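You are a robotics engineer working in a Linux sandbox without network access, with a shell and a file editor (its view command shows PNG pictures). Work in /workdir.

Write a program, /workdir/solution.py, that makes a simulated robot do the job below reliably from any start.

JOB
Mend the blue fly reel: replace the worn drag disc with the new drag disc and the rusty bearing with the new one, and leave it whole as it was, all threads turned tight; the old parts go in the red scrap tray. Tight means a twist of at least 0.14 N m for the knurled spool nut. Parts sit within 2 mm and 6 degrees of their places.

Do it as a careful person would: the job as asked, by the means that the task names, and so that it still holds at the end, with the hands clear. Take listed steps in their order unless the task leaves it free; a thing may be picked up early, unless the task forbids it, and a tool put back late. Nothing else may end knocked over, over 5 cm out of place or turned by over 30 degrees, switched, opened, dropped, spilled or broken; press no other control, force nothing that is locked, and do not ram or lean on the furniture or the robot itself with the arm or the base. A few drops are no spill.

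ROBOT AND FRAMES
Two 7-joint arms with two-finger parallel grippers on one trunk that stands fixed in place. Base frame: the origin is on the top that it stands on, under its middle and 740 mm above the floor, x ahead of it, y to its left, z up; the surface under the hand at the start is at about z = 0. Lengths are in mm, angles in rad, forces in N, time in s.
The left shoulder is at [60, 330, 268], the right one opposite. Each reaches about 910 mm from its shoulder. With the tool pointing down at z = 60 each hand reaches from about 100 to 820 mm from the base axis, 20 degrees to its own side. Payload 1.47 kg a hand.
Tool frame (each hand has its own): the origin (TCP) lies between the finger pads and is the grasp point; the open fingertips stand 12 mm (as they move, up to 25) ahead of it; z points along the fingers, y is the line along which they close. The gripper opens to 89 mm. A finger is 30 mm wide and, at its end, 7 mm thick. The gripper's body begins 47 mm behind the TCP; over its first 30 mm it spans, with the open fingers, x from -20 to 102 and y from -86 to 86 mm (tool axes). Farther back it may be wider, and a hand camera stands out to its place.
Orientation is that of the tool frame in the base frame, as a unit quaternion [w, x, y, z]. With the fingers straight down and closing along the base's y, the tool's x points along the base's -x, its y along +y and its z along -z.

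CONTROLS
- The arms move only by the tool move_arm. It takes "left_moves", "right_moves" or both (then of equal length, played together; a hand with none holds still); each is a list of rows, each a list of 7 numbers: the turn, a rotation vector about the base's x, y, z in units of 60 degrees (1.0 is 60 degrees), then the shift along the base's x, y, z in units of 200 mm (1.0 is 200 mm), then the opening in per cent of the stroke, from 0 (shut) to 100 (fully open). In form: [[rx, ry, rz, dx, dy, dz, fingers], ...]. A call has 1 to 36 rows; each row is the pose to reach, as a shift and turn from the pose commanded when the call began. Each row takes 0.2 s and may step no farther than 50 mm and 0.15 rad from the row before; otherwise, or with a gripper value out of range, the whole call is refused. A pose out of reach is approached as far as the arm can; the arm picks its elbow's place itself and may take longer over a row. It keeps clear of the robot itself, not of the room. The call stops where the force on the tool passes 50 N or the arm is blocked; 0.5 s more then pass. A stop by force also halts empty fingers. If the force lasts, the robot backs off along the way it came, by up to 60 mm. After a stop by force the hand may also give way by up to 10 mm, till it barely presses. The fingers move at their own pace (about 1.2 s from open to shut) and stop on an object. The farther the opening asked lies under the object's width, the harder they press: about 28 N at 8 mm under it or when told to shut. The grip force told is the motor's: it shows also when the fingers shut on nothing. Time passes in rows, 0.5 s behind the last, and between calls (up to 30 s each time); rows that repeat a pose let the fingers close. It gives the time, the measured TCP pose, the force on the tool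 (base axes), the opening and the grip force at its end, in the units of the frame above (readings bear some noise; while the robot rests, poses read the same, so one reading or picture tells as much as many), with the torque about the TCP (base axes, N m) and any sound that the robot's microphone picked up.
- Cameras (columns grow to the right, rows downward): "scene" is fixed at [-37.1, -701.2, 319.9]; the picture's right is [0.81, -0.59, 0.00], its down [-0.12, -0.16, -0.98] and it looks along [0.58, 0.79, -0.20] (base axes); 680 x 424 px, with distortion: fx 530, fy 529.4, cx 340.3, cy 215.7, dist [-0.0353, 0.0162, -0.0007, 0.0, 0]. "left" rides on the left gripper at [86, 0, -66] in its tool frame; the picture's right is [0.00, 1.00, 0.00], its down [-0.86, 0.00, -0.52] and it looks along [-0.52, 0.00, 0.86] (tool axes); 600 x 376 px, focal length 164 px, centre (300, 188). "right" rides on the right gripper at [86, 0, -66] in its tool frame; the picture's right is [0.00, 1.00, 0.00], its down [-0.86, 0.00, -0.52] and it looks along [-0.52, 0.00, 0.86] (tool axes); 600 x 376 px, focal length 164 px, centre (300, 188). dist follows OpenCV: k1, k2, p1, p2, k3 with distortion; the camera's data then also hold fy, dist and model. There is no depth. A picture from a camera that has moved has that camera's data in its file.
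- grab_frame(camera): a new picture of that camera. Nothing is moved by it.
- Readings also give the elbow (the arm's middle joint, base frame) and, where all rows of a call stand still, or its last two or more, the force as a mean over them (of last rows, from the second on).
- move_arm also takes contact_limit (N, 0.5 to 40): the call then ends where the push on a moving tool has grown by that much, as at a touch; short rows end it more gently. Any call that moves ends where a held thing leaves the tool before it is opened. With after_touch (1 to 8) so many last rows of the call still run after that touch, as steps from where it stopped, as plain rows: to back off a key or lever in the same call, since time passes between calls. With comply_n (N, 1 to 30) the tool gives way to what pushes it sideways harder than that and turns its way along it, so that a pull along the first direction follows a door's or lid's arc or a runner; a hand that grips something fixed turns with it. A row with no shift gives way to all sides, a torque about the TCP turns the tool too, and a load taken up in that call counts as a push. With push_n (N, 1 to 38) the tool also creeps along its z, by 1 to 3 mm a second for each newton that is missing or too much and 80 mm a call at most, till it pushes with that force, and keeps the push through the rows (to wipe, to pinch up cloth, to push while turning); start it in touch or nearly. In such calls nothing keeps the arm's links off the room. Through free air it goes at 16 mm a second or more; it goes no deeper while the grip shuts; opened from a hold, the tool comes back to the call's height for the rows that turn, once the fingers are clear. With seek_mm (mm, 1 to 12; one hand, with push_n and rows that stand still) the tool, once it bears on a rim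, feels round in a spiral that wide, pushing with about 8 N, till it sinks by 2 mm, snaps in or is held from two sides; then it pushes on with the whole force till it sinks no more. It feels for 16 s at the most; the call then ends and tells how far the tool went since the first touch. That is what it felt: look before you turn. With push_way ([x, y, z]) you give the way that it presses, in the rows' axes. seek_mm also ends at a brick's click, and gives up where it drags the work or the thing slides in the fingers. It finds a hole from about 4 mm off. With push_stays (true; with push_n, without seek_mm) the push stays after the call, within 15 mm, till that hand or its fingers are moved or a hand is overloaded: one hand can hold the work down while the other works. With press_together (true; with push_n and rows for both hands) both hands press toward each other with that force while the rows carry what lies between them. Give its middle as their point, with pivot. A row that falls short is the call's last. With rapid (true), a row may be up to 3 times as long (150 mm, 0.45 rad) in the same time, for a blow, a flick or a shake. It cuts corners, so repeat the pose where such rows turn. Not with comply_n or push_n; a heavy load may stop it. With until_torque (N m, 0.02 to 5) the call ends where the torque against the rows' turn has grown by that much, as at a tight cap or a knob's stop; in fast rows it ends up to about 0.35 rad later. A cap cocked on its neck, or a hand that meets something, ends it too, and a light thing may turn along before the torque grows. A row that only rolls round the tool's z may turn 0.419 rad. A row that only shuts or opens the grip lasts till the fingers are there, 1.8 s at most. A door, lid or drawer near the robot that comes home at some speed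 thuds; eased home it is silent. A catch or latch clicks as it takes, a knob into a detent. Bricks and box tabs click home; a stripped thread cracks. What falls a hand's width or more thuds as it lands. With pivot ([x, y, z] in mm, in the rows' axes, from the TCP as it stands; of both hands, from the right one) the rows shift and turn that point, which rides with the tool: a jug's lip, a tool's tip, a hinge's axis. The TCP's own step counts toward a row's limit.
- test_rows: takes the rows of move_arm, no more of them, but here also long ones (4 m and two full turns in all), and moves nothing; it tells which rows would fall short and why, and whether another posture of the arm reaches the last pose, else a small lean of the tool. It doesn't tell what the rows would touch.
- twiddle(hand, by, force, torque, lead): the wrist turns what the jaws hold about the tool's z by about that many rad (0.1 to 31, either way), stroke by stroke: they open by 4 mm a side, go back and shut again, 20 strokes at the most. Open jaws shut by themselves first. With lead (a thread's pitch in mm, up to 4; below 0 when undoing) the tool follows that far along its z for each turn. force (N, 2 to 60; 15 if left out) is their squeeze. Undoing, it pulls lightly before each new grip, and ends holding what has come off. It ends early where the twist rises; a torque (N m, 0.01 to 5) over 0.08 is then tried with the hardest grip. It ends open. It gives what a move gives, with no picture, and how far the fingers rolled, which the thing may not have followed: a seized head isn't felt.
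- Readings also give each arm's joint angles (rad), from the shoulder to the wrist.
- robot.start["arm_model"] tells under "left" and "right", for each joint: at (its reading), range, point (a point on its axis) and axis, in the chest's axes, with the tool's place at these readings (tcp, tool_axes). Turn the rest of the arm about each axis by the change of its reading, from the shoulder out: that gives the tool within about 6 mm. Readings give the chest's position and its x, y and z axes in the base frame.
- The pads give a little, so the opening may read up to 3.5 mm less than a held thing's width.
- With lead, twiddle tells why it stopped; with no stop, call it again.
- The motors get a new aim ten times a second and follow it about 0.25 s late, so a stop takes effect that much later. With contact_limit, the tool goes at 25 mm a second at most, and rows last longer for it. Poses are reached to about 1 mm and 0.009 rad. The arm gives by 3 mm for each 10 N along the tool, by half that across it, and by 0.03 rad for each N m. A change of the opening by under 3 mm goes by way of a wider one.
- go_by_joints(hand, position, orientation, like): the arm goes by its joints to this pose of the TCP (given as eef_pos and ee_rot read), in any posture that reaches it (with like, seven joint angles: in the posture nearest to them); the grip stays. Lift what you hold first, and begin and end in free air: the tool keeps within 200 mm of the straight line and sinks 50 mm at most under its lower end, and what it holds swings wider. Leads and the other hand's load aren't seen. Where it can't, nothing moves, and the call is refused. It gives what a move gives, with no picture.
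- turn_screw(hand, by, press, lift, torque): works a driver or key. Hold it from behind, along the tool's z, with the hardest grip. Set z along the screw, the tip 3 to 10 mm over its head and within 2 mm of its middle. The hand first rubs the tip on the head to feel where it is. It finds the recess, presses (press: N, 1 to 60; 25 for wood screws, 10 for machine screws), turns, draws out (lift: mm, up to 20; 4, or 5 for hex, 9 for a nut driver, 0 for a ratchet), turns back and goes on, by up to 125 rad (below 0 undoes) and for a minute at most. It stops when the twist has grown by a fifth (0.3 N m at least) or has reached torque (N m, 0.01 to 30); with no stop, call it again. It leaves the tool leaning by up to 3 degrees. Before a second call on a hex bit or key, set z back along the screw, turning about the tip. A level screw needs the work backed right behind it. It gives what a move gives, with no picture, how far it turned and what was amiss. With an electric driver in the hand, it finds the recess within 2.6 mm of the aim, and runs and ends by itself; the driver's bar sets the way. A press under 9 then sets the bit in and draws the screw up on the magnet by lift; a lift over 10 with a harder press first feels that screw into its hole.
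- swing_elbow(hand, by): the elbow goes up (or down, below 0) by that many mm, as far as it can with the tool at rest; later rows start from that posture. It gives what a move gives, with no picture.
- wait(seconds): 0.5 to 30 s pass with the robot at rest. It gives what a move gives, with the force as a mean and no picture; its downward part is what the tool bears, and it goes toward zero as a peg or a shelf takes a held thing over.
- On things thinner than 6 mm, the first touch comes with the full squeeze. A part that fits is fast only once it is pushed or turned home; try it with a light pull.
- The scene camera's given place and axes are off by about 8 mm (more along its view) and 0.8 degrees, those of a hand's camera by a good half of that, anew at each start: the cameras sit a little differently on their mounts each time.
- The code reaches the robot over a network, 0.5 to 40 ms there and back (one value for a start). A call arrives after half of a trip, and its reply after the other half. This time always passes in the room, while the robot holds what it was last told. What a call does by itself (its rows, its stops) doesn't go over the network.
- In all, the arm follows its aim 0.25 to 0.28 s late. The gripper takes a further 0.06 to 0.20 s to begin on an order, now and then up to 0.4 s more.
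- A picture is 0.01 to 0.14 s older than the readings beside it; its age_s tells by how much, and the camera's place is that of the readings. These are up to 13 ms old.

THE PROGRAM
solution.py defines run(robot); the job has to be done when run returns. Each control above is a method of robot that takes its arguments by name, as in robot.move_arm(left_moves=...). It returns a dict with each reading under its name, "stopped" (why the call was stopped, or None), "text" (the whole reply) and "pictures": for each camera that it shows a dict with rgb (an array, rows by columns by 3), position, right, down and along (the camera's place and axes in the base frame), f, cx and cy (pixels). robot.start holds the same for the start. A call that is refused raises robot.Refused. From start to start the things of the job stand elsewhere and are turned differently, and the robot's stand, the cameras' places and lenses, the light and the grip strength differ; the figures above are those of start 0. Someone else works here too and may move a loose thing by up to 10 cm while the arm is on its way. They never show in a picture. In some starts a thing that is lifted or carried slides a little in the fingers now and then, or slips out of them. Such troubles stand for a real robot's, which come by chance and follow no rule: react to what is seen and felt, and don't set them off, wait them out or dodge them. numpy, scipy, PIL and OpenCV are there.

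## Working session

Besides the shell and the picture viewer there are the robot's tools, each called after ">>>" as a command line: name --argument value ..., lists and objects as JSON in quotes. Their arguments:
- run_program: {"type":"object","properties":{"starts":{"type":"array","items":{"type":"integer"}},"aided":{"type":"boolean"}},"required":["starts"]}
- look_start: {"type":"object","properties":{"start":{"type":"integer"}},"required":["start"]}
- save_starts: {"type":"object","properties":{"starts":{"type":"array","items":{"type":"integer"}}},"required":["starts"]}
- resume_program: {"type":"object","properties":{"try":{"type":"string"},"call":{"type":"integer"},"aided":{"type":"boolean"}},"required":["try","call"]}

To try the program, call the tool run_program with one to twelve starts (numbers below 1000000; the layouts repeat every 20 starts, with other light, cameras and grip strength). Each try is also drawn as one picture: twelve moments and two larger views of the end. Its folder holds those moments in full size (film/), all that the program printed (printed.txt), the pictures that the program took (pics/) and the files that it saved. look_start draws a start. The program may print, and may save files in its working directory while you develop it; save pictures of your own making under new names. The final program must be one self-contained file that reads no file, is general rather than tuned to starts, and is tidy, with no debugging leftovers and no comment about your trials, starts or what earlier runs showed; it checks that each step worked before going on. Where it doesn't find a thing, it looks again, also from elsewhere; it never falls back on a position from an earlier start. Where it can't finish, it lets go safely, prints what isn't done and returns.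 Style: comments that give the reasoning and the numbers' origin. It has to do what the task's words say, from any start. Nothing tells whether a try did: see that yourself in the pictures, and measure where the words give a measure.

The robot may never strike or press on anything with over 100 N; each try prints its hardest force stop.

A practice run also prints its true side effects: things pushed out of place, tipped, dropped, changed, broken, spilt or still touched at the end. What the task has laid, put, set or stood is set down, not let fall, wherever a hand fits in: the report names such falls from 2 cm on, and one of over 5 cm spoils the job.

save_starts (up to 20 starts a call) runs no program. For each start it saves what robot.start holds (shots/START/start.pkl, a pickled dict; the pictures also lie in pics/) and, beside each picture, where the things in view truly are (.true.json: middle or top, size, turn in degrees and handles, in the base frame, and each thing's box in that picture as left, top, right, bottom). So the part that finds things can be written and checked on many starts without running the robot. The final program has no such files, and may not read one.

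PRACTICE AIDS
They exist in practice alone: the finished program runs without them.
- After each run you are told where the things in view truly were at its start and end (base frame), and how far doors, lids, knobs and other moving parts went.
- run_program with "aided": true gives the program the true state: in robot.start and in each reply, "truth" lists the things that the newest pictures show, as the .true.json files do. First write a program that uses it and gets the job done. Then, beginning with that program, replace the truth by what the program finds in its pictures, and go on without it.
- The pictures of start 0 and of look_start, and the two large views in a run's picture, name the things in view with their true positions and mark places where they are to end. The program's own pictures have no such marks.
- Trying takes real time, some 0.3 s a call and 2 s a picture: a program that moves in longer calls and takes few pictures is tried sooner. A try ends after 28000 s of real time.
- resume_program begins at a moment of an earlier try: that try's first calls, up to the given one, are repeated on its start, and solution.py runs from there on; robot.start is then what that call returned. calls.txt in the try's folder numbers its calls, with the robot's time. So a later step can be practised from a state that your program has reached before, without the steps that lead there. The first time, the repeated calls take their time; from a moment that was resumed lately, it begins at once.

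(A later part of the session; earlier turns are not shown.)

```bash
cd /workdir; wc -l src/*.py; cat src/10_head.py src/20_arm.py
```

```text
  202 src/10_head.py
  206 src/20_arm.py
   92 src/30_view.py
  174 src/40_find.py
   92 src/45_lie.py
  126 src/50_table.py
  268 src/60_crew.py
  156 src/65_rescue.py
  315 src/70_job.py
 1631 total
"""Mend the blue fly reel: swap its drag disc and its bearing.

The leaflet stacks the parts on the spindle in this order: drag disc (on a square seat), clutch
plate, bearing, spool, nut.  The program takes them off from the top, lays the good ones on free
table and the old ones in the tray, and builds the stack up again with the new ones.

Everything is found with the hand cameras, whose mounts are first calibrated on the reel.  A loose
thing is looked at again right before it is gripped, and each step is checked by the fingers'
opening, by the height at which the part bears, and in a picture.

Lengths are in mm, angles in rad, forces in N, all in the base frame unless said otherwise.
"""
from dataclasses import dataclass
from itertools import product
from typing import NamedTuple

import cv2
import numpy as np
from scipy import ndimage
from scipy.optimize import least_squares
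from scipy.spatial.transform import Rotation

# The reel on its board, measured in pictures and by touch.  The reel's own frame has its origin on
# the spindle and its x towards the block that holds the reel's foot.
BOARD_FRONT, BOARD_BACK, BOARD_HALF_WIDTH, BOARD_TOP = -62.0, 95.0, 85.0, 10.0
FRAME_INSIDE, FRAME_RADIUS, FRAME_FLOOR, FRAME_TOP = 45.5, 50.0, 25.0, 53.0
SPINDLE_RADIUS, SPINDLE_TOP = 4.0, 74.0
REEL_TOP = 78.0
SPOOL_FACE = 56.0
SPOOL_RING = 27.0             # radius of the blue line on the spool's face
HANDLE_ORBIT = 38.0           # from the spool's axis to its handle and its brass counterweight
HANDLE_WIDTH = 12.0
THREAD_PITCH = 1.25
NUT_TORQUE = 0.23             # N m: the 0.14 asked for, plus four times the noise of the reading

TRAY_HALF = (70.0, 50.0)
TRAY_FLOOR, TRAY_RIM = 4.0, 22.0
LEAFLET_TOP = 265.0           # the tallest thing on the table

SHOULDER = (60.0, 330.0, 268.0)     # the left one
STROKE = 89.0                 # the gripper's full opening
FINGER_HALF = 15.0            # half of a finger's width
LEANS = np.radians(np.arange(-44, 67, 2))       # farther, the camera or the gripper's back meets the table
ARM_SPAN = 635.0              # shoulder to wrist: 649 by the arm model, less a margin
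ARM_FOLD = 125.0              # the least level distance of the wrist from the shoulder
WRIST_IN_TOOL = (76.0, 247.0)  # the wrist lies so far beside the tool's axis and behind the TCP
OVER_LEAFLET = 330.0          # a TCP height at which even the held spool clears the leaflet
OVER_REEL = 87.0              # the height of whatever hangs lowest while the hand crosses the reel
CLEARANCE = 12.0              # under a part that is carried: the arm strays by up to half of that
CAMERA_OUT = 86.0             # from the tool's axis to the hand camera
MOUNT_SPREAD = np.array([4.0] * 3 + [0.008] * 3)     # how far that camera may sit off, as told

# Colours as ranges of lightness, warmth and greenness beside the grey table (see View).  They are
# wide enough for both the lamp's glare and the hand's shadow.
GREY = ((-1.2, 0.35), (-0.2, 0.3), (-0.09, 0.09))
WOOD = ((-0.4, 1.0), (0.22, 0.9), (0.0, 0.2))
CORK = ((-0.8, 1.2), (0.3, 1.1), (-0.04, 0.17))
BLUE = ((-2.5, 1.5), (-3.0, -0.35), (-0.2, 0.25))
SEAL = ((-0.6, 1.5), (-1.0, -0.03), (-0.3, 0.0))
STEEL = ((0.08, 2.0), (-0.4, 0.38), (-0.14, 0.06))
METAL = ((-0.35, 2.0), (-0.4, 0.42), (-0.14, 0.06))      # steel at a slant mirrors the room, not the lamp
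RED = ((-1.5, 1.0), (0.6, 3.0), (-1.0, -0.22))
BRASS = ((-2.0, 1.5), (0.3, 3.0), (0.17, 1.0))
RUST = ((-3.0, -0.15), (0.3, 1.6), (-0.26, 0.05))
WORN = ((-3.0, -0.35), (0.0, 0.8), (-0.12, 0.1))


class GiveUp(Exception):
    """The job cannot go on."""


class Setback(Exception):
    """A step did not work out; it can be tried again after a new look."""


def unit(angle):
    return np.stack([np.cos(angle), np.sin(angle)], -1)


def angle_of(vector):
    return float(np.arctan2(vector[1], vector[0]))


def wrap(angle, period=2 * np.pi):
    return (angle + period / 2) % period - period / 2


def turned(points, angle):
    c, s = np.cos(angle), np.sin(angle)
    return np.asarray(points, float) @ np.array([[c, s], [-s, c]])


def at_height(xy, z):
    xy = np.asarray(xy, float)
    return np.concatenate([xy, np.broadcast_to(z, xy.shape[:-1])[..., None]], -1)


def length(vectors):
    return np.linalg.norm(vectors, axis=-1)


def from_lines(point, start, ends):
    """The distance of a point from the straight lines between a start and each of the ends."""
    ways = ends - start
    along = np.clip(ways @ (point - start) / (length(ways) ** 2 + 1), 0, 1)
    return length(start + ways * along[..., None] - point)


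def best(rated):
    """Of tuples that begin with a merit, the one with the greatest."""
    return max(rated, key=lambda found: found[0])


class Place(NamedTuple):
    """Where a thing lies on the table and how it is turned."""
    xy: np.ndarray
    yaw: float

    def to_base(self, points):
        return self.xy + turned(points, self.yaw)

    def box_distance(self, xy, half, middle=(0.0, 0.0)):
        """Distance of points from a rectangle that is given in this frame; negative inside."""
        beyond = np.abs(turned(xy - self.xy, -self.yaw) - middle) - half
        return length(np.maximum(beyond, 0)) + np.minimum(beyond.max(-1), 0)


def board_distance(reel, xy):
    return reel.box_distance(xy, ((BOARD_BACK - BOARD_FRONT) / 2, BOARD_HALF_WIDTH),
                             ((BOARD_BACK + BOARD_FRONT) / 2, 0.0))


class Band(NamedTuple):
    """A ring on a part's face, with the least share of it that a colour covers."""
    colour: tuple
    radii: tuple
    cover: float = 0.7
    shiny: bool = False       # whether the lamp's glare can wipe the colour out


class Tube(NamedTuple):
    """A piece of a part's body."""
    inner: float
    outer: float
    bottom: float
    top: float


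@dataclass(eq=False)
class Part:
    """A round part of the reel.  Its heights count from its own underside."""
    name: str
    edges: tuple              # radius and height of each circle that shows, from below round to the top
    tubes: tuple              # its body; the last is the piece that it is gripped by
    grip_height: float        # height of the fingertips when it is gripped
    seat: float               # z of its underside in the whole reel
    bands: tuple              # the colours by which it is known
    sides: tuple              # the colours of its underside and its top, however it lies
    period: float = 0.0       # the turn after which it sits the same again; 0 if any turn will do
    either_way: bool = False  # whether it may as well lie upside down
    on_spindle: bool = True
    xy: np.ndarray = None     # where it was last known to be
    level: float = 0.0        # z of its underside there
    yaw: float = 0.0          # how far it is turned from the way it sits in the reel

    def __post_init__(self):
        self.edges = np.array(self.edges, float)
        outer = self.edges[:, 0] > 0.8 * self.edges[:, 0].max()
        self.outline = self.edges[outer]
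        self.radius, self.face = self.outline.max(0)
        self.rings = self.edges[~outer & (self.edges[:, 1] == self.face), 0]
        self.width, self.height = 2 * self.tubes[-1].outer, self.tubes[-1].top

    @property
    def foot(self):
        return at_height(self.xy, self.level)


def reel_parts():
    """The five parts in the order in which they come off, and then the two new ones."""
    bearing = dict(tubes=(Tube(0, 11, 0, 7),), grip_height=1.3, seat=45.3, either_way=True)
    disc = dict(tubes=(Tube(0, 25, 0, 9),), grip_height=1.6, seat=25.0)
    return [
        Part("spool nut", ((4.5, 0), (14, 0), (13.8, 7.5), (11.6, 11.6)), (Tube(0, 14, 0, 12),),
             grip_height=3.0, seat=66.0, bands=(Band(BLUE, (0, 11)),), sides=(BLUE, BLUE)),
        Part("spool", ((26, 0), (43, 0), (49.5, 28), (28, 28), (26, 28)),
             (Tube(26, 43, 0, 25), Tube(0, 49.5, 22, 28), Tube(0, 12.5, 28, 38)),
             grip_height=30.0, seat=28.0, bands=(Band(STEEL, (30, 48), 0.6),), sides=(METAL, METAL),
             period=2 * np.pi),
        Part("rusty bearing", ((11, 0), (10.8, 6.6)), **bearing, bands=(Band(RUST, (5, 10)),), sides=(RUST, RUST)),
        Part("clutch plate", ((3.5, 0), (23.5, 0), (23.5, 2.6), (9.3, 11), (3.5, 11)),
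             (Tube(0, 23.5, 0, 3), Tube(0, 9.35, 3, 11)),
             grip_height=4.8, seat=34.0, bands=(Band(BRASS, (11, 21), shiny=True),), sides=(BRASS, BRASS),
             period=2 * np.pi),
        Part("worn drag disc", ((25, 0), (24.3, 8.5)), **disc, bands=(Band(WORN, (13, 23)),), sides=(METAL, WORN),
             either_way=True),
        Part("new drag disc", ((25, 0), (24.3, 8.5), (11, 8.5)), **disc, bands=(Band(CORK, (13, 23)),),
             sides=(METAL, CORK), period=np.pi / 2, on_spindle=False),
        Part("new bearing", ((3.6, 0), (5.9, 0), (8.4, 0), (11, 0), (10.8, 6.6), (8.4, 6.6), (5.9, 6.6), (3.6, 6.6)), **bearing,
             bands=(Band(SEAL, (6, 8.5), 0.4), Band(STEEL, (8.8, 10.3), 0.5)), sides=(METAL, METAL), on_spindle=False)]


# ------------------------------------------------------------------------------------------ arms

def tip_length(gap):
    """How far the fingertips stand ahead of the TCP: they swing on 55 mm links, 12 mm when open."""
    return np.sqrt(55.0 ** 2 - (gap / 2 - 8.9) ** 2) - 29.75


class Pose(NamedTuple):
    """A tool pose with the fingers down.  The camera stands out towards heading, and a lean tips
    the fingers that way too, about the line along which they close."""
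    xy: np.ndarray
    z: float
    heading: float
    lean: float = 0.0

    @property
    def position(self):
        return at_height(self.xy, self.z)

    @property
    def rotation(self):
        return Rotation.from_euler("ZXY", [self.heading, np.pi, self.lean])

    def at(self, z):
        return self._replace(z=z)


def hand_outline(pose, gap):
    """Points on the fingers and their links, on the gripper's body, the camera and the wrist."""
    finger = [(x, gap / 2 + y, tip_length(gap) - back) for x in np.linspace(-FINGER_HALF, FINGER_HALF, 7)
              for back, thick in ((0, 7), (8, 7), (17, 11), (28, 11), (42, 16), (62, 42)) for y in (0, thick)]
    side = np.array(finger + [(-20, 0, -47), (15, 0, -47), (-35, 50, -47), (60, 25, -47), (100, 25, -67),
                              (-55, 20, -81), (-35, 35, -150), (35, 35, -150), (-45, 45, -270), (45, 45, -270)])
    return pose.position + pose.rotation.apply(np.vstack([side, side * [1, -1, 1]]))


class Hand:
    """One arm.  Rows count from the commanded pose, which the readings only give to about 1 mm,
    so the hand keeps its own estimate of it: the aim."""

    def __init__(self, robot, side, readings):
        self.robot, self.side, self.readings = robot, side, readings
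        self.sign = 1 if side == "left" else -1
        self.shoulder = np.array([SHOULDER[0], SHOULDER[1] * self.sign])
        self.opening = STROKE
        self.mount = np.zeros(6)      # the camera's error: shift and turn in its own axes
        self.barred = []              # places that it turned out not to get to
        self.aim_position, self.aim_rotation = self.position, self.rotation

    def read(self, name):
        return self.readings[f"{self.side}_{name}"]

    @property
    def position(self):
        return np.array(self.read("eef_pos"), float)

    @property
    def rotation(self):
        return Rotation.from_quat(np.roll(self.read("ee_rot"), -1))

    @property
    def gap(self):
        return self.read("finger_gap")

    @property
    def pose(self):
        """The measured pose, its heading counted from the arm's own direction as the wrist is."""
        xy, x_axis = self.position[:2], self.rotation.apply([1, 0, 0])
        near = self.azimuth(xy) + self.sign * self.read("joint angles")[6] / 2
        return Pose(xy, self.position[2], near + wrap(angle_of(x_axis) - near), np.arcsin(x_axis[2]))

    def azimuth(self, xy):
        return angle_of(xy - self.shoulder)

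    def distance(self, xy):
        return length(xy - self.shoulder)

    def ceiling(self, xy, lean=0.0):
        """The greatest TCP height over xy that the arm spans, or -inf if it spans none."""
        out, up = turned([-WRIST_IN_TOOL[0], WRIST_IN_TOOL[1]], lean)
        wrist = self.distance(xy) + out
        return SHOULDER[2] - up + np.sqrt(ARM_SPAN ** 2 - wrist ** 2) if ARM_FOLD < wrist < ARM_SPAN else -np.inf

    def leans(self, xy, z):
        """The three least leans with which the hand gets to a place: outward where the arm is too
        short, inward where it does not fold far enough."""
        leans = np.radians([0, 6, 10, 14, 18, 22, 26, 30]) * np.sign(self.distance(xy) - 450)
        return [lean for lean in leans if self.ceiling(xy, lean) >= z][:3]

    def strain(self, xy):
        """How ill places suit this arm.  Far out it is stretched; close in, the elbow swings out
        backwards, where a wall may be; and the trunk or the other arm can be in the way."""
        reach, from_trunk = self.distance(xy), from_lines(np.zeros(2), self.shoulder, xy)
        shortfalls = ((1, reach - 600), (10, reach - 670), (2, 330 - reach), (3, 120 - from_trunk),
                      (3, 270 - length(xy - self.shoulder * [1, -1])),
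                      *((30, 60 - length(xy - place)) for place in self.barred))
        return sum(weight * np.maximum(shortfall, 0) for weight, shortfall in shortfalls)

    def call(self, control, **arguments):
        """Runs a control that leaves the commanded pose wherever the tool ended."""
        reply = getattr(self.robot, control)(**arguments)
        self.readings.update(reply)
        self.aim_position, self.aim_rotation = self.position, self.rotation
        return reply

    def rows(self, poses):
        rows, before = [], np.zeros(3)
        for pose in poses:
            turn = (pose.rotation * self.aim_rotation.inv()).as_rotvec()
            if length(turn - before) > np.pi:       # go on past half a turn, not back round
                turn -= 2 * np.pi * turn / length(turn)
            before = turn
            shift = pose.position - self.aim_position
            opening = np.clip(100 * self.opening / STROKE, 0, 100)
            rows.append([float(v) for v in (*turn / (np.pi / 3), *shift / 200, opening)])
        return {f"{self.side}_moves": rows}

    def play(self, poses, **options):
        """Moves through the poses.  Tells whether the hand got to the last one unhindered."""
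        for first in range(0, len(poses), 20):
            piece = poses[first:first + 20]
            if self.call("move_arm", **self.rows(piece), **options)["stopped"]:
                return False
            if length(self.position - piece[-1].position) > 3:      # a swinging elbow makes the tool lag
                self.call("wait", seconds=1.0)
            miss = self.position - piece[-1].position
            twist = (self.rotation * piece[-1].rotation.inv()).as_rotvec()
            if length(miss) > 12 or length(twist) > 0.06:
                return False
            if length(miss) < 3:      # the arm's error has a mean of zero: what stays is the aim's
                self.aim_position = piece[-1].position + 0.3 * miss
                self.aim_rotation = Rotation.from_rotvec(0.3 * twist) * piece[-1].rotation
        return True

    def nudge(self, shift=(0.0, 0.0, 0.0)):
        """One row that only shifts the tool, or only moves the fingers."""
        row = [0, 0, 0, *(float(v) / 200 for v in shift), float(np.clip(100 * self.opening / STROKE, 0, 100))]
        self.readings.update(self.robot.move_arm(**{f"{self.side}_moves": [row]}))
        self.aim_position = self.aim_position + shift

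    def set_gap(self, opening):
        self.opening = opening
        self.nudge()

    def press(self, force, turn=0.0, rows=2, **options):
        """Pushes along the fingers with a force while turning about the vertical."""
        opening = float(100 * self.opening / STROKE)
        moves = [[0, 0, float(turn * k / rows / (np.pi / 3)), 0, 0, 0, opening] for k in range(1, rows + 1)]
        return self.call("move_arm", **{f"{self.side}_moves": moves}, push_n=force, **options)

    def path(self, start, *goals, step=36.0):
        """Poses from start through the goals, on arcs about the shoulder: these keep clear of
        the arm's own base and keep the wrist within its range."""
        def polar(pose):
            return np.array([self.distance(pose.xy), self.azimuth(pose.xy), *pose[1:]])
        poses = []
        for a, b in zip(map(polar, (start, *goals)), map(polar, goals)):
            change = b - a
            way = length([change[0], change[1] * max(a[0], b[0]), change[2]])
            count = int(max(way / step, length(change[3:]) / 0.12)) + 1     # a row may turn 0.15
            for k in range(1, count + 1):
                reach, azimuth, *rest = a + change * k / count
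                poses.append(Pose(self.shoulder + reach * unit(azimuth), *rest))
        return poses

    def go(self, goal, step=36.0, **options):
        now = self.pose
        goal = goal._replace(heading=now.heading + wrap(goal.heading - now.heading))
        return self.play(self.path(now, goal, step=step), **options)

    def settle(self, goal, tolerance=0.5):
        """Brings the measured TCP onto the goal.  The arm moves in steps of about 1 mm, so if it
        does not hit the tolerance soon, twice that will do."""
        for allowed in np.linspace(tolerance, 2 * tolerance, 7):
            miss = goal.position - self.position
            if length(miss * [1, 1, 0.6]) < allowed:
                return
            self.nudge(0.6 * miss)

    def test(self, poses):
        """What the robot has against a path; empty if nothing."""
        sample = [poses[i] for i in np.unique(np.linspace(len(poses) - 1, 0, 30).astype(int))]
        text = self.robot.test_rows(**self.rows(sample))["text"]
        return "" if "every row is in reach" in text else text

    @property
    def winding(self):
        """How far the shoulder's two upright joints have crept round against each other."""
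        return abs(self.read("joint angles")[2])

    def unwind(self):
        """Takes the same pose in the plain posture: the arm in one plane, with the elbow up."""
        like = [-self.sign * self.azimuth(self.pose.xy), 0.0, 0.0, 1.6, 0.0, 1.6, 0.0]
        self.call("go_by_joints", hand=self.side, position=self.read("eef_pos"), orientation=self.read("ee_rot"), like=like)

    def rest_pose(self):
        """High enough for the other arm to work underneath, and inside the shoulders' width."""
        azimuth = -0.09 * self.sign
        return Pose(self.shoulder + 360.0 * unit(azimuth), 500.0, azimuth)

    def look(self):
        """A picture may be older than the pose beside it, so the arm comes to rest first."""
        self.readings.update(self.robot.wait(seconds=0.5))
        return View(self.robot.grab_frame(camera=self.side)["pictures"][self.side], self)
```

```bash
cd /workdir; cat src/30_view.py src/40_find.py
```

```text
# -------------------------------------------------------------------------------------- pictures

class View:
    """A hand camera's picture.  Its colours are kept as logarithms relative to the table nearby,
    which takes out light and colour cast: lightness, warmth (red over blue) and greenness."""

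    def __init__(self, picture, hand):
        self.hand, self.picture = hand, picture
        self.rgb = np.asarray(picture["rgb"], np.float32)
        axes = np.array([picture["right"], picture["down"], picture["along"]], float).T
        self.given_axes = Rotation.from_matrix(axes).as_matrix()
        self.centre = np.array([picture["cx"], picture["cy"]]) - 0.5
        red, green, blue = np.log(self.rgb + 6).transpose(2, 0, 1)
        self.colours = np.dstack([(red + green + blue) / 3, red - blue, green - (red + blue) / 2])
        self.glare = np.float32(self.rgb[..., 1] > 248)
        self.table = self.bare_table()
        weight = self.table[..., None] + np.float32(1e-6)
        sums = np.dstack([self.colours * weight, weight])
        sums = ndimage.uniform_filter(sums, (91, 91, 1)) + 0.05 * sums.mean((0, 1))
        self.colours -= sums[..., :3] / sums[..., 3:]

    def bare_table(self):
        """The pixels of the table: large, smooth and grey.  Paper is greyish too, but it is cut
        into small pieces by its print, and lighter."""
        smooth = cv2.GaussianBlur(self.colours, (0, 0), 1.3)
        slope = np.sqrt(sum(np.gradient(smooth, axis=k) ** 2 for k in (0, 1)).sum(-1))
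        light, warm, green = smooth.transpose(2, 0, 1)
        grey = (slope < 0.035) & (np.abs(warm - 0.15) < 0.32) & (np.abs(green) < 0.1) & (light > 3.5)
        grey[305:] = False            # the gripper's own grey body
        labels, count = ndimage.label(ndimage.binary_opening(grey, iterations=2))
        if count == 0:
            return labels > 0
        sizes = np.bincount(labels.ravel())
        lightness = np.bincount(labels.ravel(), light.ravel()) / np.maximum(sizes, 1)
        sizes[0] = 0
        return ((sizes > 6000) & (np.abs(lightness - lightness[sizes.argmax()]) < 0.3))[labels]

    @property
    def position(self):
        return self.picture["position"] + self.given_axes @ self.hand.mount[:3]

    def project(self, points):
        """Columns and rows of points; far outside the picture for points behind the camera."""
        axes = self.given_axes @ cv2.Rodrigues(self.hand.mount[3:])[0]
        seen = (points - self.position) @ axes
        ahead = seen[..., 2:]
        return np.where(ahead > 1, self.centre + self.picture["f"] * seen[..., :2] / np.maximum(ahead, 1), -1e4)

    def shows(self, point):
        return (np.abs(self.project(point) - self.centre) < self.centre - 15).all()

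    def pixel_size(self, point):
        return np.maximum((point - self.position) @ self.given_axes[:, 2], 60.0) / self.picture["f"]

    def sample(self, image, points):
        """The image's values at a two-dimensional array of points."""
        return sample_pixels(image, self.project(points))

    def coloured(self, band, points):
        """How well each of the points shows a band's colour."""
        return np.maximum(match(self.sample(self.colours, points), band.colour),
                          band.shiny * self.sample(self.glare, points))


def match(colours, colour):
    """How well each of the colours fits a range of colour, from 0 to 1."""
    low, high = np.float32(colour).T
    inside = np.minimum(colours - low, high - colours) / np.float32([0.2, 0.15, 0.06])
    return np.clip(inside.min(-1) + 0.5, 0, 1)


def sample_pixels(image, pixels):
    return cv2.remap(np.float32(image), np.float32(np.clip(pixels, -1e4, 1e4)), None, cv2.INTER_LINEAR)


def grid(middle, half, cell):
    """A square of xy points; its rows run along x and its columns along y."""
    steps = np.arange(-int(half / cell), int(half / cell) + 1) * cell
    return middle + np.stack(np.meshgrid(steps, steps, indexing="ij"), -1)


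def rays(count):
    return unit(np.arange(count) * 2 * np.pi / count)


def ring_mean(field, inner, outer, cell):
    """For each cell of a grid, the field's mean over a ring round it."""
    radii = length(grid(0.0, outer + cell, cell))
    kernel = np.clip(np.minimum(radii - inner, outer - radii) / cell + 0.5, 0, 1)
    return cv2.filter2D(field, -1, kernel / kernel.sum(), borderType=cv2.BORDER_CONSTANT)


def board_outline(count=24):
    """Points on the edge of the board's top, in the reel's frame, and their outward directions."""
    corners = np.array([(BOARD_FRONT, -1), (BOARD_BACK, -1), (BOARD_BACK, 1), (BOARD_FRONT, 1)])
    corners[:, 1] *= BOARD_HALF_WIDTH
    sides = np.roll(corners, -1, 0) - corners
    points = (corners[:, None] + np.linspace(0.04, 0.96, count)[:, None] * sides[:, None]).reshape(-1, 2)
    outward = np.repeat(turned(sides / length(sides)[:, None], -np.pi / 2), count, 0)
    open_to_view = (outward[:, 0] < 0.5) | (np.abs(points[:, 1]) > 60)      # the block hides the rest
    return points[open_to_view], outward[open_to_view]


def spot_reel(view):
    """The reel to a few mm, and a merit: a blue nut, with wood and then table round it."""
    cell = 3.0
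    cells = grid(view.position[:2], 1.4 * view.position[2], cell)
    wood = match(view.colours, WOOD)
    blue = view.sample(match(view.colours, BLUE), at_height(cells, REEL_TOP - 5))
    merit = ((ring_mean(blue, 0, 13, cell) - ring_mean(blue, 20, 32, cell))
             * ring_mean(view.sample(wood, at_height(cells, BOARD_TOP)), 60, 85, cell)
             * ring_mean(view.sample(view.table, at_height(cells, 0.0)), 110, 130, cell))
    nut = cells.reshape(-1, 2)[merit.argmax()]
    # The nut stands off the board's middle, so the board's outline gives the reel's turn.
    points, outward = board_outline()
    middles = grid(nut, 9.0, 1.5).reshape(-1, 1, 2)
    rated = []
    for yaw in np.radians(np.arange(-180, 180, 2)):
        inside, outside = (view.sample(wood, at_height(middles + turned(points + k * outward, yaw), BOARD_TOP))
                           for k in (-3, 3))
        step = (inside - outside).mean(1)
        rated.append((step.max(), Place(middles[step.argmax(), 0], yaw)))
    return best(rated)


def trace_reel(view, reel, reach):
    """Finds the board's edge and the spool's blue line within reach pixels of where they belong.
    Gives their points in the reel's frame, the pixels found, and the directions across them."""
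    steps = np.arange(-reach - 2, reach + 2.1, 0.25)
    woodiness = view.rgb[..., 0] - 0.5 * view.rgb[..., 2]
    redness = np.log(view.rgb[..., 0] + 8)
    found = []
    for (points, outward), z, image, order in ((board_outline(), BOARD_TOP, -woodiness, 1),
                                               ((SPOOL_RING * rays(48), rays(48)), SPOOL_FACE, redness, 2)):
        pixels, beside = (view.project(at_height(reel.to_base(p), z))
                          for p in (points, points + 0.1 * turned(outward, np.pi / 2)))
        across = turned(beside - pixels, np.pi / 2) / length(beside - pixels)[:, None]
        profiles = sample_pixels(image, pixels[:, None] + steps[:, None] * across[:, None])
        strength = ndimage.gaussian_filter1d(profiles, 3, order=order)
        peak = strength[:, 8:-8].argmax(1) + 8
        before, top, after = (strength[np.arange(len(peak)), peak + k] for k in (-1, 0, 1))
        offset = steps[peak] + 0.125 * (before - after) / np.minimum(before - 2 * top + after, -1e-9)
        clear = (top >= np.maximum(before, after)) & (top > 0.3 * np.median(top))
        found.append((at_height(points, z)[clear], (pixels + offset[:, None] * across)[clear], across[clear]))
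    return [np.concatenate(column) for column in zip(*found)]


def calibrate(hand, views):
    """Fits the reel's place and the camera's mount to views from several sides.  A wrong mount
    makes the reel seem to move with the hand, which is what tells the two apart.  Gives the place
    and the typical misfit in pixels."""
    def misfits(values):
        hand.mount = values[3:] * MOUNT_SPREAD
        reel = Place(values[:2], values[2])
        return np.concatenate([
            ((view.project(at_height(reel.to_base(points[:, :2]), points[:, 2])) - pixels) * across).sum(1)
            for view, (points, pixels, across) in zip(views, traces)] + [0.2 * values[3:]])

    places = [spot_reel(view)[1] for view in views]
    values = np.array([*places[0].xy, places[0].yaw, *hand.mount / MOUNT_SPREAD])
    for reach in (5, 3, 2, 1.5):
        traces = [trace_reel(view, place, reach) for view, place in zip(views, places)]
        values = least_squares(misfits, values, loss="soft_l1" if reach == 5 else "cauchy",
                               f_scale=reach / 8, x_scale="jac").x
        places = [Place(values[:2], values[2])] * len(views)
    return places[0], np.median(np.abs(misfits(values)))


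def spot_tray(view):
    """The tray's place, if the whole of it is in view.  Its footprint is where the picture is red
    both at the table's height and at the rim's."""
    cell = 2.0
    cells = grid(view.position[:2], 1.4 * view.position[2], cell)
    red = ndimage.binary_fill_holes(ndimage.binary_closing(match(view.colours, RED) > 0.5, iterations=2))
    footprint = np.minimum(*(view.sample(red, at_height(cells, z)) for z in (TRAY_FLOOR, TRAY_RIM))) > 0.5
    labels, count = ndimage.label(footprint)
    if count == 0:
        return None
    largest = labels == np.bincount(labels[footprint]).argmax()
    middle, sides, angle = cv2.minAreaRect(np.float32(cells[largest]))
    if np.abs(np.sort(sides)[::-1] / 2 - TRAY_HALF).max() > 7:
        return None
    return Place(np.array(middle), np.radians(angle + 90 * (sides[1] > sides[0])))


def edge_steps(view, part, feet, askew=0.0, beyond=0.0):
    """The colour steps across a part's outline and rings, if its underside were at each of the
    feet.  The outline is, on each side, the edge that the camera sees farthest out."""
    around, edges, middle = rays(48), np.array(part.outline), feet.mean(0)
    camera = view.position - middle
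    outermost = edges[((edges[:, :1] - around @ camera[:2]) / (camera[2] - edges[:, 1:])).argmax(0)]
    circles = [at_height(outermost[:, :1] * around, outermost[:, 1])]
    circles += [at_height(radius * around, part.face) for radius in (edges[-1, 0], *part.rings)]
    pixel = view.pixel_size(middle)
    step = at_height(0.7 * pixel * turned(around, askew), 0.0)
    origins = feet[:, None] + at_height(beyond * pixel * around, 0.0)
    return np.stack([length(view.sample(view.rgb, origins + circle + step)
                            - view.sample(view.rgb, origins + circle - step)) for circle in circles], 1)


def fit_part(view, part, foot, reach):
    """Shifts a part's foot sideways by up to reach, till its edges fit."""
    coarse = 0.7 * view.pixel_size(foot)
    for half, cell in ((reach, coarse), (coarse, coarse / 6)):
        feet = foot + at_height(grid(0.0, half, cell).reshape(-1, 2), 0.0)
        foot = feet[np.sqrt(edge_steps(view, part, feet) + 5).mean((1, 2)).argmax()]
    return foot


def likeness(view, part, foot, sectors=slice(0, 4)):
    """From 0 to 1: how much of a round outline shows there, with the part's colours inside it and,
    if it lies on the table, grey outside.  Corners and shadows pass for half of a part, so of
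    eight sectors the four worst count, unless others are asked for."""
    def shares(band, z):
        points = foot + at_height(np.linspace(*band.radii, 5)[:, None, None] * rays(48), z)
        return view.coloured(band, points).reshape(5, 8, 6).mean((0, 2)) / band.cover

    across, along, farther = (edge_steps(view, part, foot[None], *how)[0, 0]
                              for how in ((0.0, 0.0), (np.pi / 2, 0.0), (0.0, 2.0)))
    merits = np.clip((across - np.maximum(1.2 * along, 0.8 * farther)) / 4, 0, 1).reshape(8, 6).mean(1)
    for band in part.bands:
        merits *= np.minimum(shares(band, part.face), 1)
    if foot[2] == 0:
        beside = part.radius + part.face / 2
        merits *= min(shares(Band(GREY, (beside + 2, beside + 10), 0.6), 0.0).mean(), 1)
    return float(np.sort(merits)[sectors].mean())


def spot_part(view, part, level_at):
    """The places in view that look most like the part, each as its likeness and its foot."""
    cell = max(1.5, view.position[2] / 200)
    cells = grid(view.position[:2], 1.4 * view.position[2], cell)
    level = level_at(cells)
    band = part.bands[0]
    coloured = view.coloured(band, at_height(cells, level + part.face))
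    merit = ring_mean(coloured, *band.radii, cell) - ring_mean(coloured, part.radius + 2, part.radius + 9, cell)
    # A part on the table has table round it, unlike its picture on the leaflet.
    bare = ring_mean(view.sample(view.table, at_height(cells, 0.0)), part.radius + 14, part.radius + 26, cell)
    merit[(level == 0) & (bare < 0.4)] = 0
    peaks = np.argwhere((merit == ndimage.maximum_filter(merit, int(2 * part.radius / cell))) & (merit > 0.12))
    feet = [fit_part(view, part, at_height(cells[peak], level[peak]), 3 + part.radius / 6)
            for peak in sorted(map(tuple, peaks), key=lambda peak: -merit[peak])[:5]]
    return sorted(((likeness(view, part, foot), foot) for foot in feet), key=lambda pair: -pair[0])


def square_turn(view, disc):
    """The direction of the sides of a disc's square hole.  The hole's corners reach into the
    steel hub, four times in a round."""
    angles = np.arange(72) * 2 * np.pi / 72
    hole, corners, hub = (view.sample(view.rgb[..., 2], disc.foot + at_height(
        np.linspace(*radii, 6)[:, None, None] * unit(angles), 7.0)) for radii in ((1, 4.5), (6.5, 9), (9, 10)))
    wave = (corners * np.exp(4j * angles)).mean() * np.sign(hub.mean() - hole.mean())
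    return np.angle(wave) / 4


def spool_turn(view, spool):
    """The direction of the spool's black handle, which has the brass counterweight opposite."""
    angles = np.radians(np.arange(360))
    across = np.linspace(-3, 3, 5)[:, None, None]
    weight = view.sample(view.colours[..., 2], spool.foot + at_height(
        -(HANDLE_ORBIT + across) * unit(angles), spool.face + 3)).mean(0)
    handle = np.mean([view.sample(view.colours[..., 0], spool.foot + at_height(
        (HANDLE_ORBIT + across) * unit(angles), spool.face + up)) for up in (4, 10, 16)], (0, 1))
    return angles[ndimage.gaussian_filter1d(3 * weight - handle, 4, mode="wrap").argmax()]
```

```bash
cd /workdir; cat src/45_lie.py src/50_table.py
```

```text
# ------------------------------------------------------------------------ parts that lie anyhow

class Lie(NamedTuple):
    """How a part lies, and how well the pictures agree with that."""
    merit: float
    middle: np.ndarray        # halfway between its underside and its face
    axis: np.ndarray


def directions(vectors):
    return vectors / length(vectors)[..., None]


def spokes(axes, count):
    """Directions all round each of the axes."""
    first = directions(np.cross(axes, [0.36, 0.48, 0.8]))
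    return rays(count) @ np.stack([first, np.cross(axes, first)], -2)


def edge_field(view, blur):
    """Per pixel, a vector at twice the angle of the colour's slope.  Its length is about one on
    any edge that stands out from the grain, however faint or strong."""
    logs = cv2.GaussianBlur(np.log(view.rgb + 25), (0, 0), 0.6)
    squares = (np.gradient(logs, axis=1) + 1j * np.gradient(logs, axis=0)) ** 2
    field = squares.sum(-1) / (2 * ndimage.gaussian_filter(np.abs(squares).sum(-1), 1.5) + 0.002)
    return ndimage.gaussian_filter(np.dstack([field.real, field.imag]), (blur, blur, 0)) * np.hypot(1, blur)


def lie_merits(clues, part, bench, middles, axes):
    """How well pictures agree with the part lying with each of the middles and axes: the share of
    its outline that shows, with its colour inside.  What shows on one side only is taken off, or
    any straight edge would do.  The rings on a face count for or against it, to tell the two apart."""
    around = spokes(axes, 20)[:, None]
    middles, axes = middles[:, None, None], axes[:, None, None]
    radii, heights = part.edges.T[..., None, None]
    points = middles + radii * around + (heights - part.face / 2) * axes
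    facets = directions(np.diff([(0, 0), *part.edges, (0, part.edges[-1, 1])], axis=0)).T[..., None]
    ring = radii[..., 0] < part.outline[:, 0].min()
    merits = []
    for view, field, colours in clues:
        sight = directions(view.position - points)
        out, up = (sight * around).sum(-1), (sight * axes).sum(-1)
        below, above = (out * rise - up * run for run, rise in (facets[:, :-1], facets[:, 1:]))
        pixels = view.project(points)
        chords = (np.roll(pixels, 1, 2) - np.roll(pixels, -1, 2)) @ [1, 1j] + 1e-6
        weights = np.abs(chords) * np.clip(6 * np.maximum(below, above), 0, 1) * np.where(np.minimum(below, above) > 0, CREASE, 1)
        weights *= np.sqrt(part.radius / radii[..., 0])
        slopes = sample_pixels(field, pixels.reshape(len(pixels), -1, 2)).reshape(pixels.shape) @ [1, 1j]
        shown = weights * (np.clip(-(slopes * chords.conj() / chords).real, -0.3, 1) - PEN * ring)
        outward = directions(pixels - view.project(middles) + 1e-6) @ [1, 1j]
        across = 1j * chords / np.abs(chords)
        lopsided = np.abs((shown * across * np.sign((across * outward.conj()).real)).sum((1, 2)))
        top = up[:, 0, 0] > 0
        face = (middles + 0.7 * part.radius * around + np.where(top, 0.4, -0.4)[:, None, None, None] * part.face * axes)[:, 0]
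        colour = view.sample(colours, face).mean(1)[np.arange(len(top)), top.astype(int)]
        girth = np.maximum((weights * ~ring).sum((1, 2)), 1) ** NORM * (4 * np.pi * part.radius / view.pixel_size(middles[:, 0, 0])) ** (1 - NORM)
        merits.append((shown.sum((1, 2)) - LOP * lopsided) / girth * np.minimum(0.2 + colour, 1))
    sunk = -bench.clearance(points[:, ~ring[:, 0], ::2], part).min((1, 2))
    return np.mean(merits, 0) * (1 - SINK * np.clip(sunk - 0.5, 0, 4))

CREASE,PEN,LOP,NORM,SINK,N0=0.5,0.25,0.5,0.5,0.1,16000

def find_lie(views, part, around, reach, bench, ruled_out=()):
    """How the part lies near a place, as a merit, its middle and its axis.  Guesses are drawn where
    it could rest and where its colour and some edge show, and the best of them are bred."""
    random = np.random.default_rng(0)
    colours = [np.dstack([np.maximum(match(view.colours, side), view.glare) * ~view.table for side in part.sides]) for view in views]
    xy = around + random.uniform(-reach, reach, (300, 400, 2))
    low, high = (np.minimum(bench.relief(xy, part, within), LEAFLET_TOP) for within in (-5, part.radius))
    middles = at_height(xy, random.uniform(low + part.face / 2 - 2, np.minimum(high, np.maximum(low, REEL_TOP)) + part.radius))
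    chance = 1e-9 + np.all([low < LEAFLET_TOP, *(length(xy - place) > 35 for place in ruled_out)], 0)
    for view, colour in zip(views, colours):
        size = 0.5 * part.radius / view.pixel_size(at_height(around, 0.0))
        coloured, edged = (ndimage.gaussian_filter(sign, size) for sign in (colour.max(-1), length(edge_field(view, 0.0)) ** 2))
        chance *= (view.sample(coloured * np.minimum(edged, 0.03), middles) + 1e-3) ** (3 / len(views))
    middles = random.choice(middles.reshape(-1, 3), N0, p=(chance / chance.sum()).ravel())
    axes = directions(random.normal(size=middles.shape))
    for blur, keep, young, spread in ((1.5, N0, 1, 0), (1.5, N0 // 32, 12, 2.5), (1.0, max(50, N0 // 100), 20, 2), (1.0, 50, 30, 1.5),
                                      (0.5, 20, 50, 1), (0.0, 8, 80, 0.6), (0.0, 3, 100, 0.3), (0.0, 1, 100, 0.15)):
        clues = [(view, edge_field(view, blur), colour) for view, colour in zip(views, colours)]
        shifts, tips = spread * random.normal(size=(2, keep, young, 3))
        shifts[:, 0] = tips[:, 0] = 0
        middles = middles[:keep, None] + shifts
        axes = directions(axes[:keep, None] + 1.5 * tips / part.radius)
        axes[:, 1::4] *= -1
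        batches = (np.array_split(a.reshape(-1, 3), keep * young // 500 + 1) for a in (middles, axes))
        merits = np.concatenate([lie_merits(clues, part, bench, *batch) for batch in zip(*batches)]).reshape(keep, young)
        order = np.argsort(-merits.max(1))
        middles, axes = (a[order, merits.argmax(1)[order]] for a in (middles, axes))
    return Lie(merits.max(), middles[0], axes[0])


# ------------------------------------------------------------------------------------- the bench

def on_robot(xy):
    """Whether places lie on the feet of the trunk and the arms."""
    return (length(xy) < 55) | (np.hypot(xy[..., 0] - SHOULDER[0], np.abs(xy[..., 1]) - SHOULDER[1]) < 75)


class Bench:
    """What stands where.  Whatever was never seen as bare table and is no known low thing counts
    as being as tall as the leaflet, and beyond the table's edge there may be a wall."""
    CELL = 5.0

    def __init__(self, parts):
        self.parts = parts
        self.reel = self.tray = None
        self.kept = {}            # places that are kept free, and for which part
        self.cells = grid(np.array([350.0, 0.0]), 750.0, self.CELL)
        self.bare = np.zeros(self.cells.shape[:2], bool)
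        self.from_tall = self.from_edge = np.zeros(self.bare.shape)

    def depth_in(self, region):
        return self.CELL * (ndimage.distance_transform_edt(region) - ndimage.distance_transform_edt(~region))

    def add(self, view):
        # Flat rays are left out, as a pixel covers too much table there, and so are those that
        # meet an arm, whose shaded white passes for table.
        camera = view.position
        usable = length(self.cells - camera[:2]) < 1.5 * camera[2]
        for y in (-SHOULDER[1], SHOULDER[1]):
            usable &= from_lines(np.array([SHOULDER[0], y]), camera[:2], self.cells) > 70
        self.bare |= usable & (view.sample(view.table, at_height(self.cells, 0.0)) > 0.5)
        self.redraw()

    def redraw(self):
        low = self.bare.copy()
        if self.reel:
            low |= board_distance(self.reel, self.cells) < 20
        if self.tray:
            low |= self.tray.box_distance(self.cells, TRAY_HALF) < 15
        labels, _ = ndimage.label(~low)
        low |= np.bincount(labels.ravel())[labels] * self.CELL ** 2 < 80 ** 2      # small parts
        self.from_tall = self.depth_in(low & ~on_robot(self.cells))
        if low.any():
            hull = cv2.convexHull(cv2.findNonZero(np.uint8(low)))
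            self.from_edge = self.depth_in(cv2.fillConvexPoly(np.uint8(low), hull, 1) > 0)

    def level_at(self, xy):
        """The height of what a loose part would lie on at these places."""
        level = np.zeros(xy.shape[:-1])
        if self.tray:
            level[self.tray.box_distance(xy, TRAY_HALF) < 0] = TRAY_FLOOR
        if self.reel:
            level[board_distance(self.reel, xy) < 0] = BOARD_TOP
        return level

    def in_tray(self, part):
        return part.level == TRAY_FLOOR and self.tray.box_distance(part.xy, TRAY_HALF) < -part.radius

    def lookup(self, field, xy):
        index = np.clip(np.round((xy - self.cells[0, 0]) / self.CELL).astype(int), 0, len(field) - 1)
        return field[index[..., 0], index[..., 1]]

    def things(self, xy, but):
        """For each thing on the table, its level distance from the places and its height."""
        things = [(self.lookup(self.from_tall, xy), LEAFLET_TOP), (self.lookup(self.from_edge, xy), np.inf)]
        if self.reel and "reel" not in but:
            things += [(board_distance(self.reel, xy), BOARD_TOP),
                       (self.reel.box_distance(xy, (65.0, 50.0), (15.0, 0.0)), REEL_TOP)]     # with its block
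        if self.tray:
            things.append((np.abs(self.tray.box_distance(xy, TRAY_HALF) + 3) - 3, TRAY_RIM))
        return things + [(length(xy - part.xy) - part.radius, part.level + 1.25 * part.height) for part in self.parts
                         if part not in but and part.xy is not None and not part.on_spindle]

    def solids(self, xy, but):
        """The same with the table itself, and with the reel piece by piece."""
        out, box = length(xy - self.reel.xy), self.reel.box_distance
        return self.things(xy, [but, "reel"]) + [
            (np.full(out.shape, -np.inf), 0.0), (self.tray.box_distance(xy, TRAY_HALF), TRAY_FLOOR),
            (board_distance(self.reel, xy), BOARD_TOP), (out - FRAME_RADIUS, FRAME_FLOOR),
            (np.maximum(out - FRAME_RADIUS, FRAME_INSIDE - out), FRAME_TOP), (out - SPINDLE_RADIUS, SPINDLE_TOP),
            (box(xy, (13.0, 45.0), (70.0, 0.0)), 50.0), (box(xy, (5.0, 7.0), (54.0, 0.0)), 46.0),      # block and stem
            *((out - tube.outer, part.seat + tube.top) for part in self.parts if part.on_spindle for tube in part.tubes)]

    def relief(self, xy, but, within=0.0):
        """The height of the highest thing at the places, or within a distance of them."""
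        return np.max([np.where(distance < within, top, 0.0) for distance, top in self.solids(xy, but)], 0)

    def clearance(self, points, but):
        """For each point, how far it is beside or above the nearest thing."""
        return np.min([np.maximum(distance, points[..., 2] - top) for distance, top in self.solids(points[..., :2], but)], 0)

    def room(self, points, but):
        """For each point, the level distance to the nearest thing that stands as high as it."""
        return np.min([np.where(points[..., 2] < 1.1 * top, distance, np.inf)
                       for distance, top in self.things(points[..., :2], but)], 0)

    def headroom(self, points, but):
        """How far the points could sink together before one met a thing under it or close by."""
        tops = np.max([np.where(distance < 12, top, 0.0) for distance, top in self.things(points[..., :2], but)], 0)
        return (points[..., 2] - tops).min()

    def room_for_hand(self, pose, gap, held):
        """The least room round the hand, leaving aside what it is reaching for."""
        under = [part for part in self.parts if part.xy is not None and length(part.xy - pose.xy) < 2]
        under += ["reel"] if self.reel and length(pose.xy - self.reel.xy) < FRAME_RADIUS else []
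        return min(self.room(hand_outline(pose, gap), [held, *under]).min(), 100.0)

    def spots(self, part, strain):
        """Some places to lay a part down, best first: near the reel, in easy reach ahead of the
        robot, with room for the fingers, and for the whole hand beside tall things."""
        xy = self.cells[::2, ::2][self.bare[::2, ::2]]
        beside = self.room(at_height(xy, 0.0), [part]) - part.radius
        for other, spot in self.kept.items():
            if other is not part:
                beside = np.minimum(beside, length(xy - spot) - other.radius - part.radius)
        needed = 20 if part.width > part.radius / 1.5 else 10       # the fingers stay inside the spool's rim
        merit = (5 * np.minimum(beside, 2 * needed) + 30 * np.minimum(beside, needed) - length(xy - self.reel.xy)
                 + 2 * np.minimum(self.lookup(self.from_tall, xy), 110) + 3 * np.minimum(length(xy), 170)
                 + 2 * np.minimum(xy[:, 0], 80) - strain(xy))
        xy, spots = xy[np.argsort(-merit)], []
        while len(xy) and len(spots) < 6:
            spots.append(xy[0])
            xy = xy[length(xy - xy[0]) > 60]
        return spots
```

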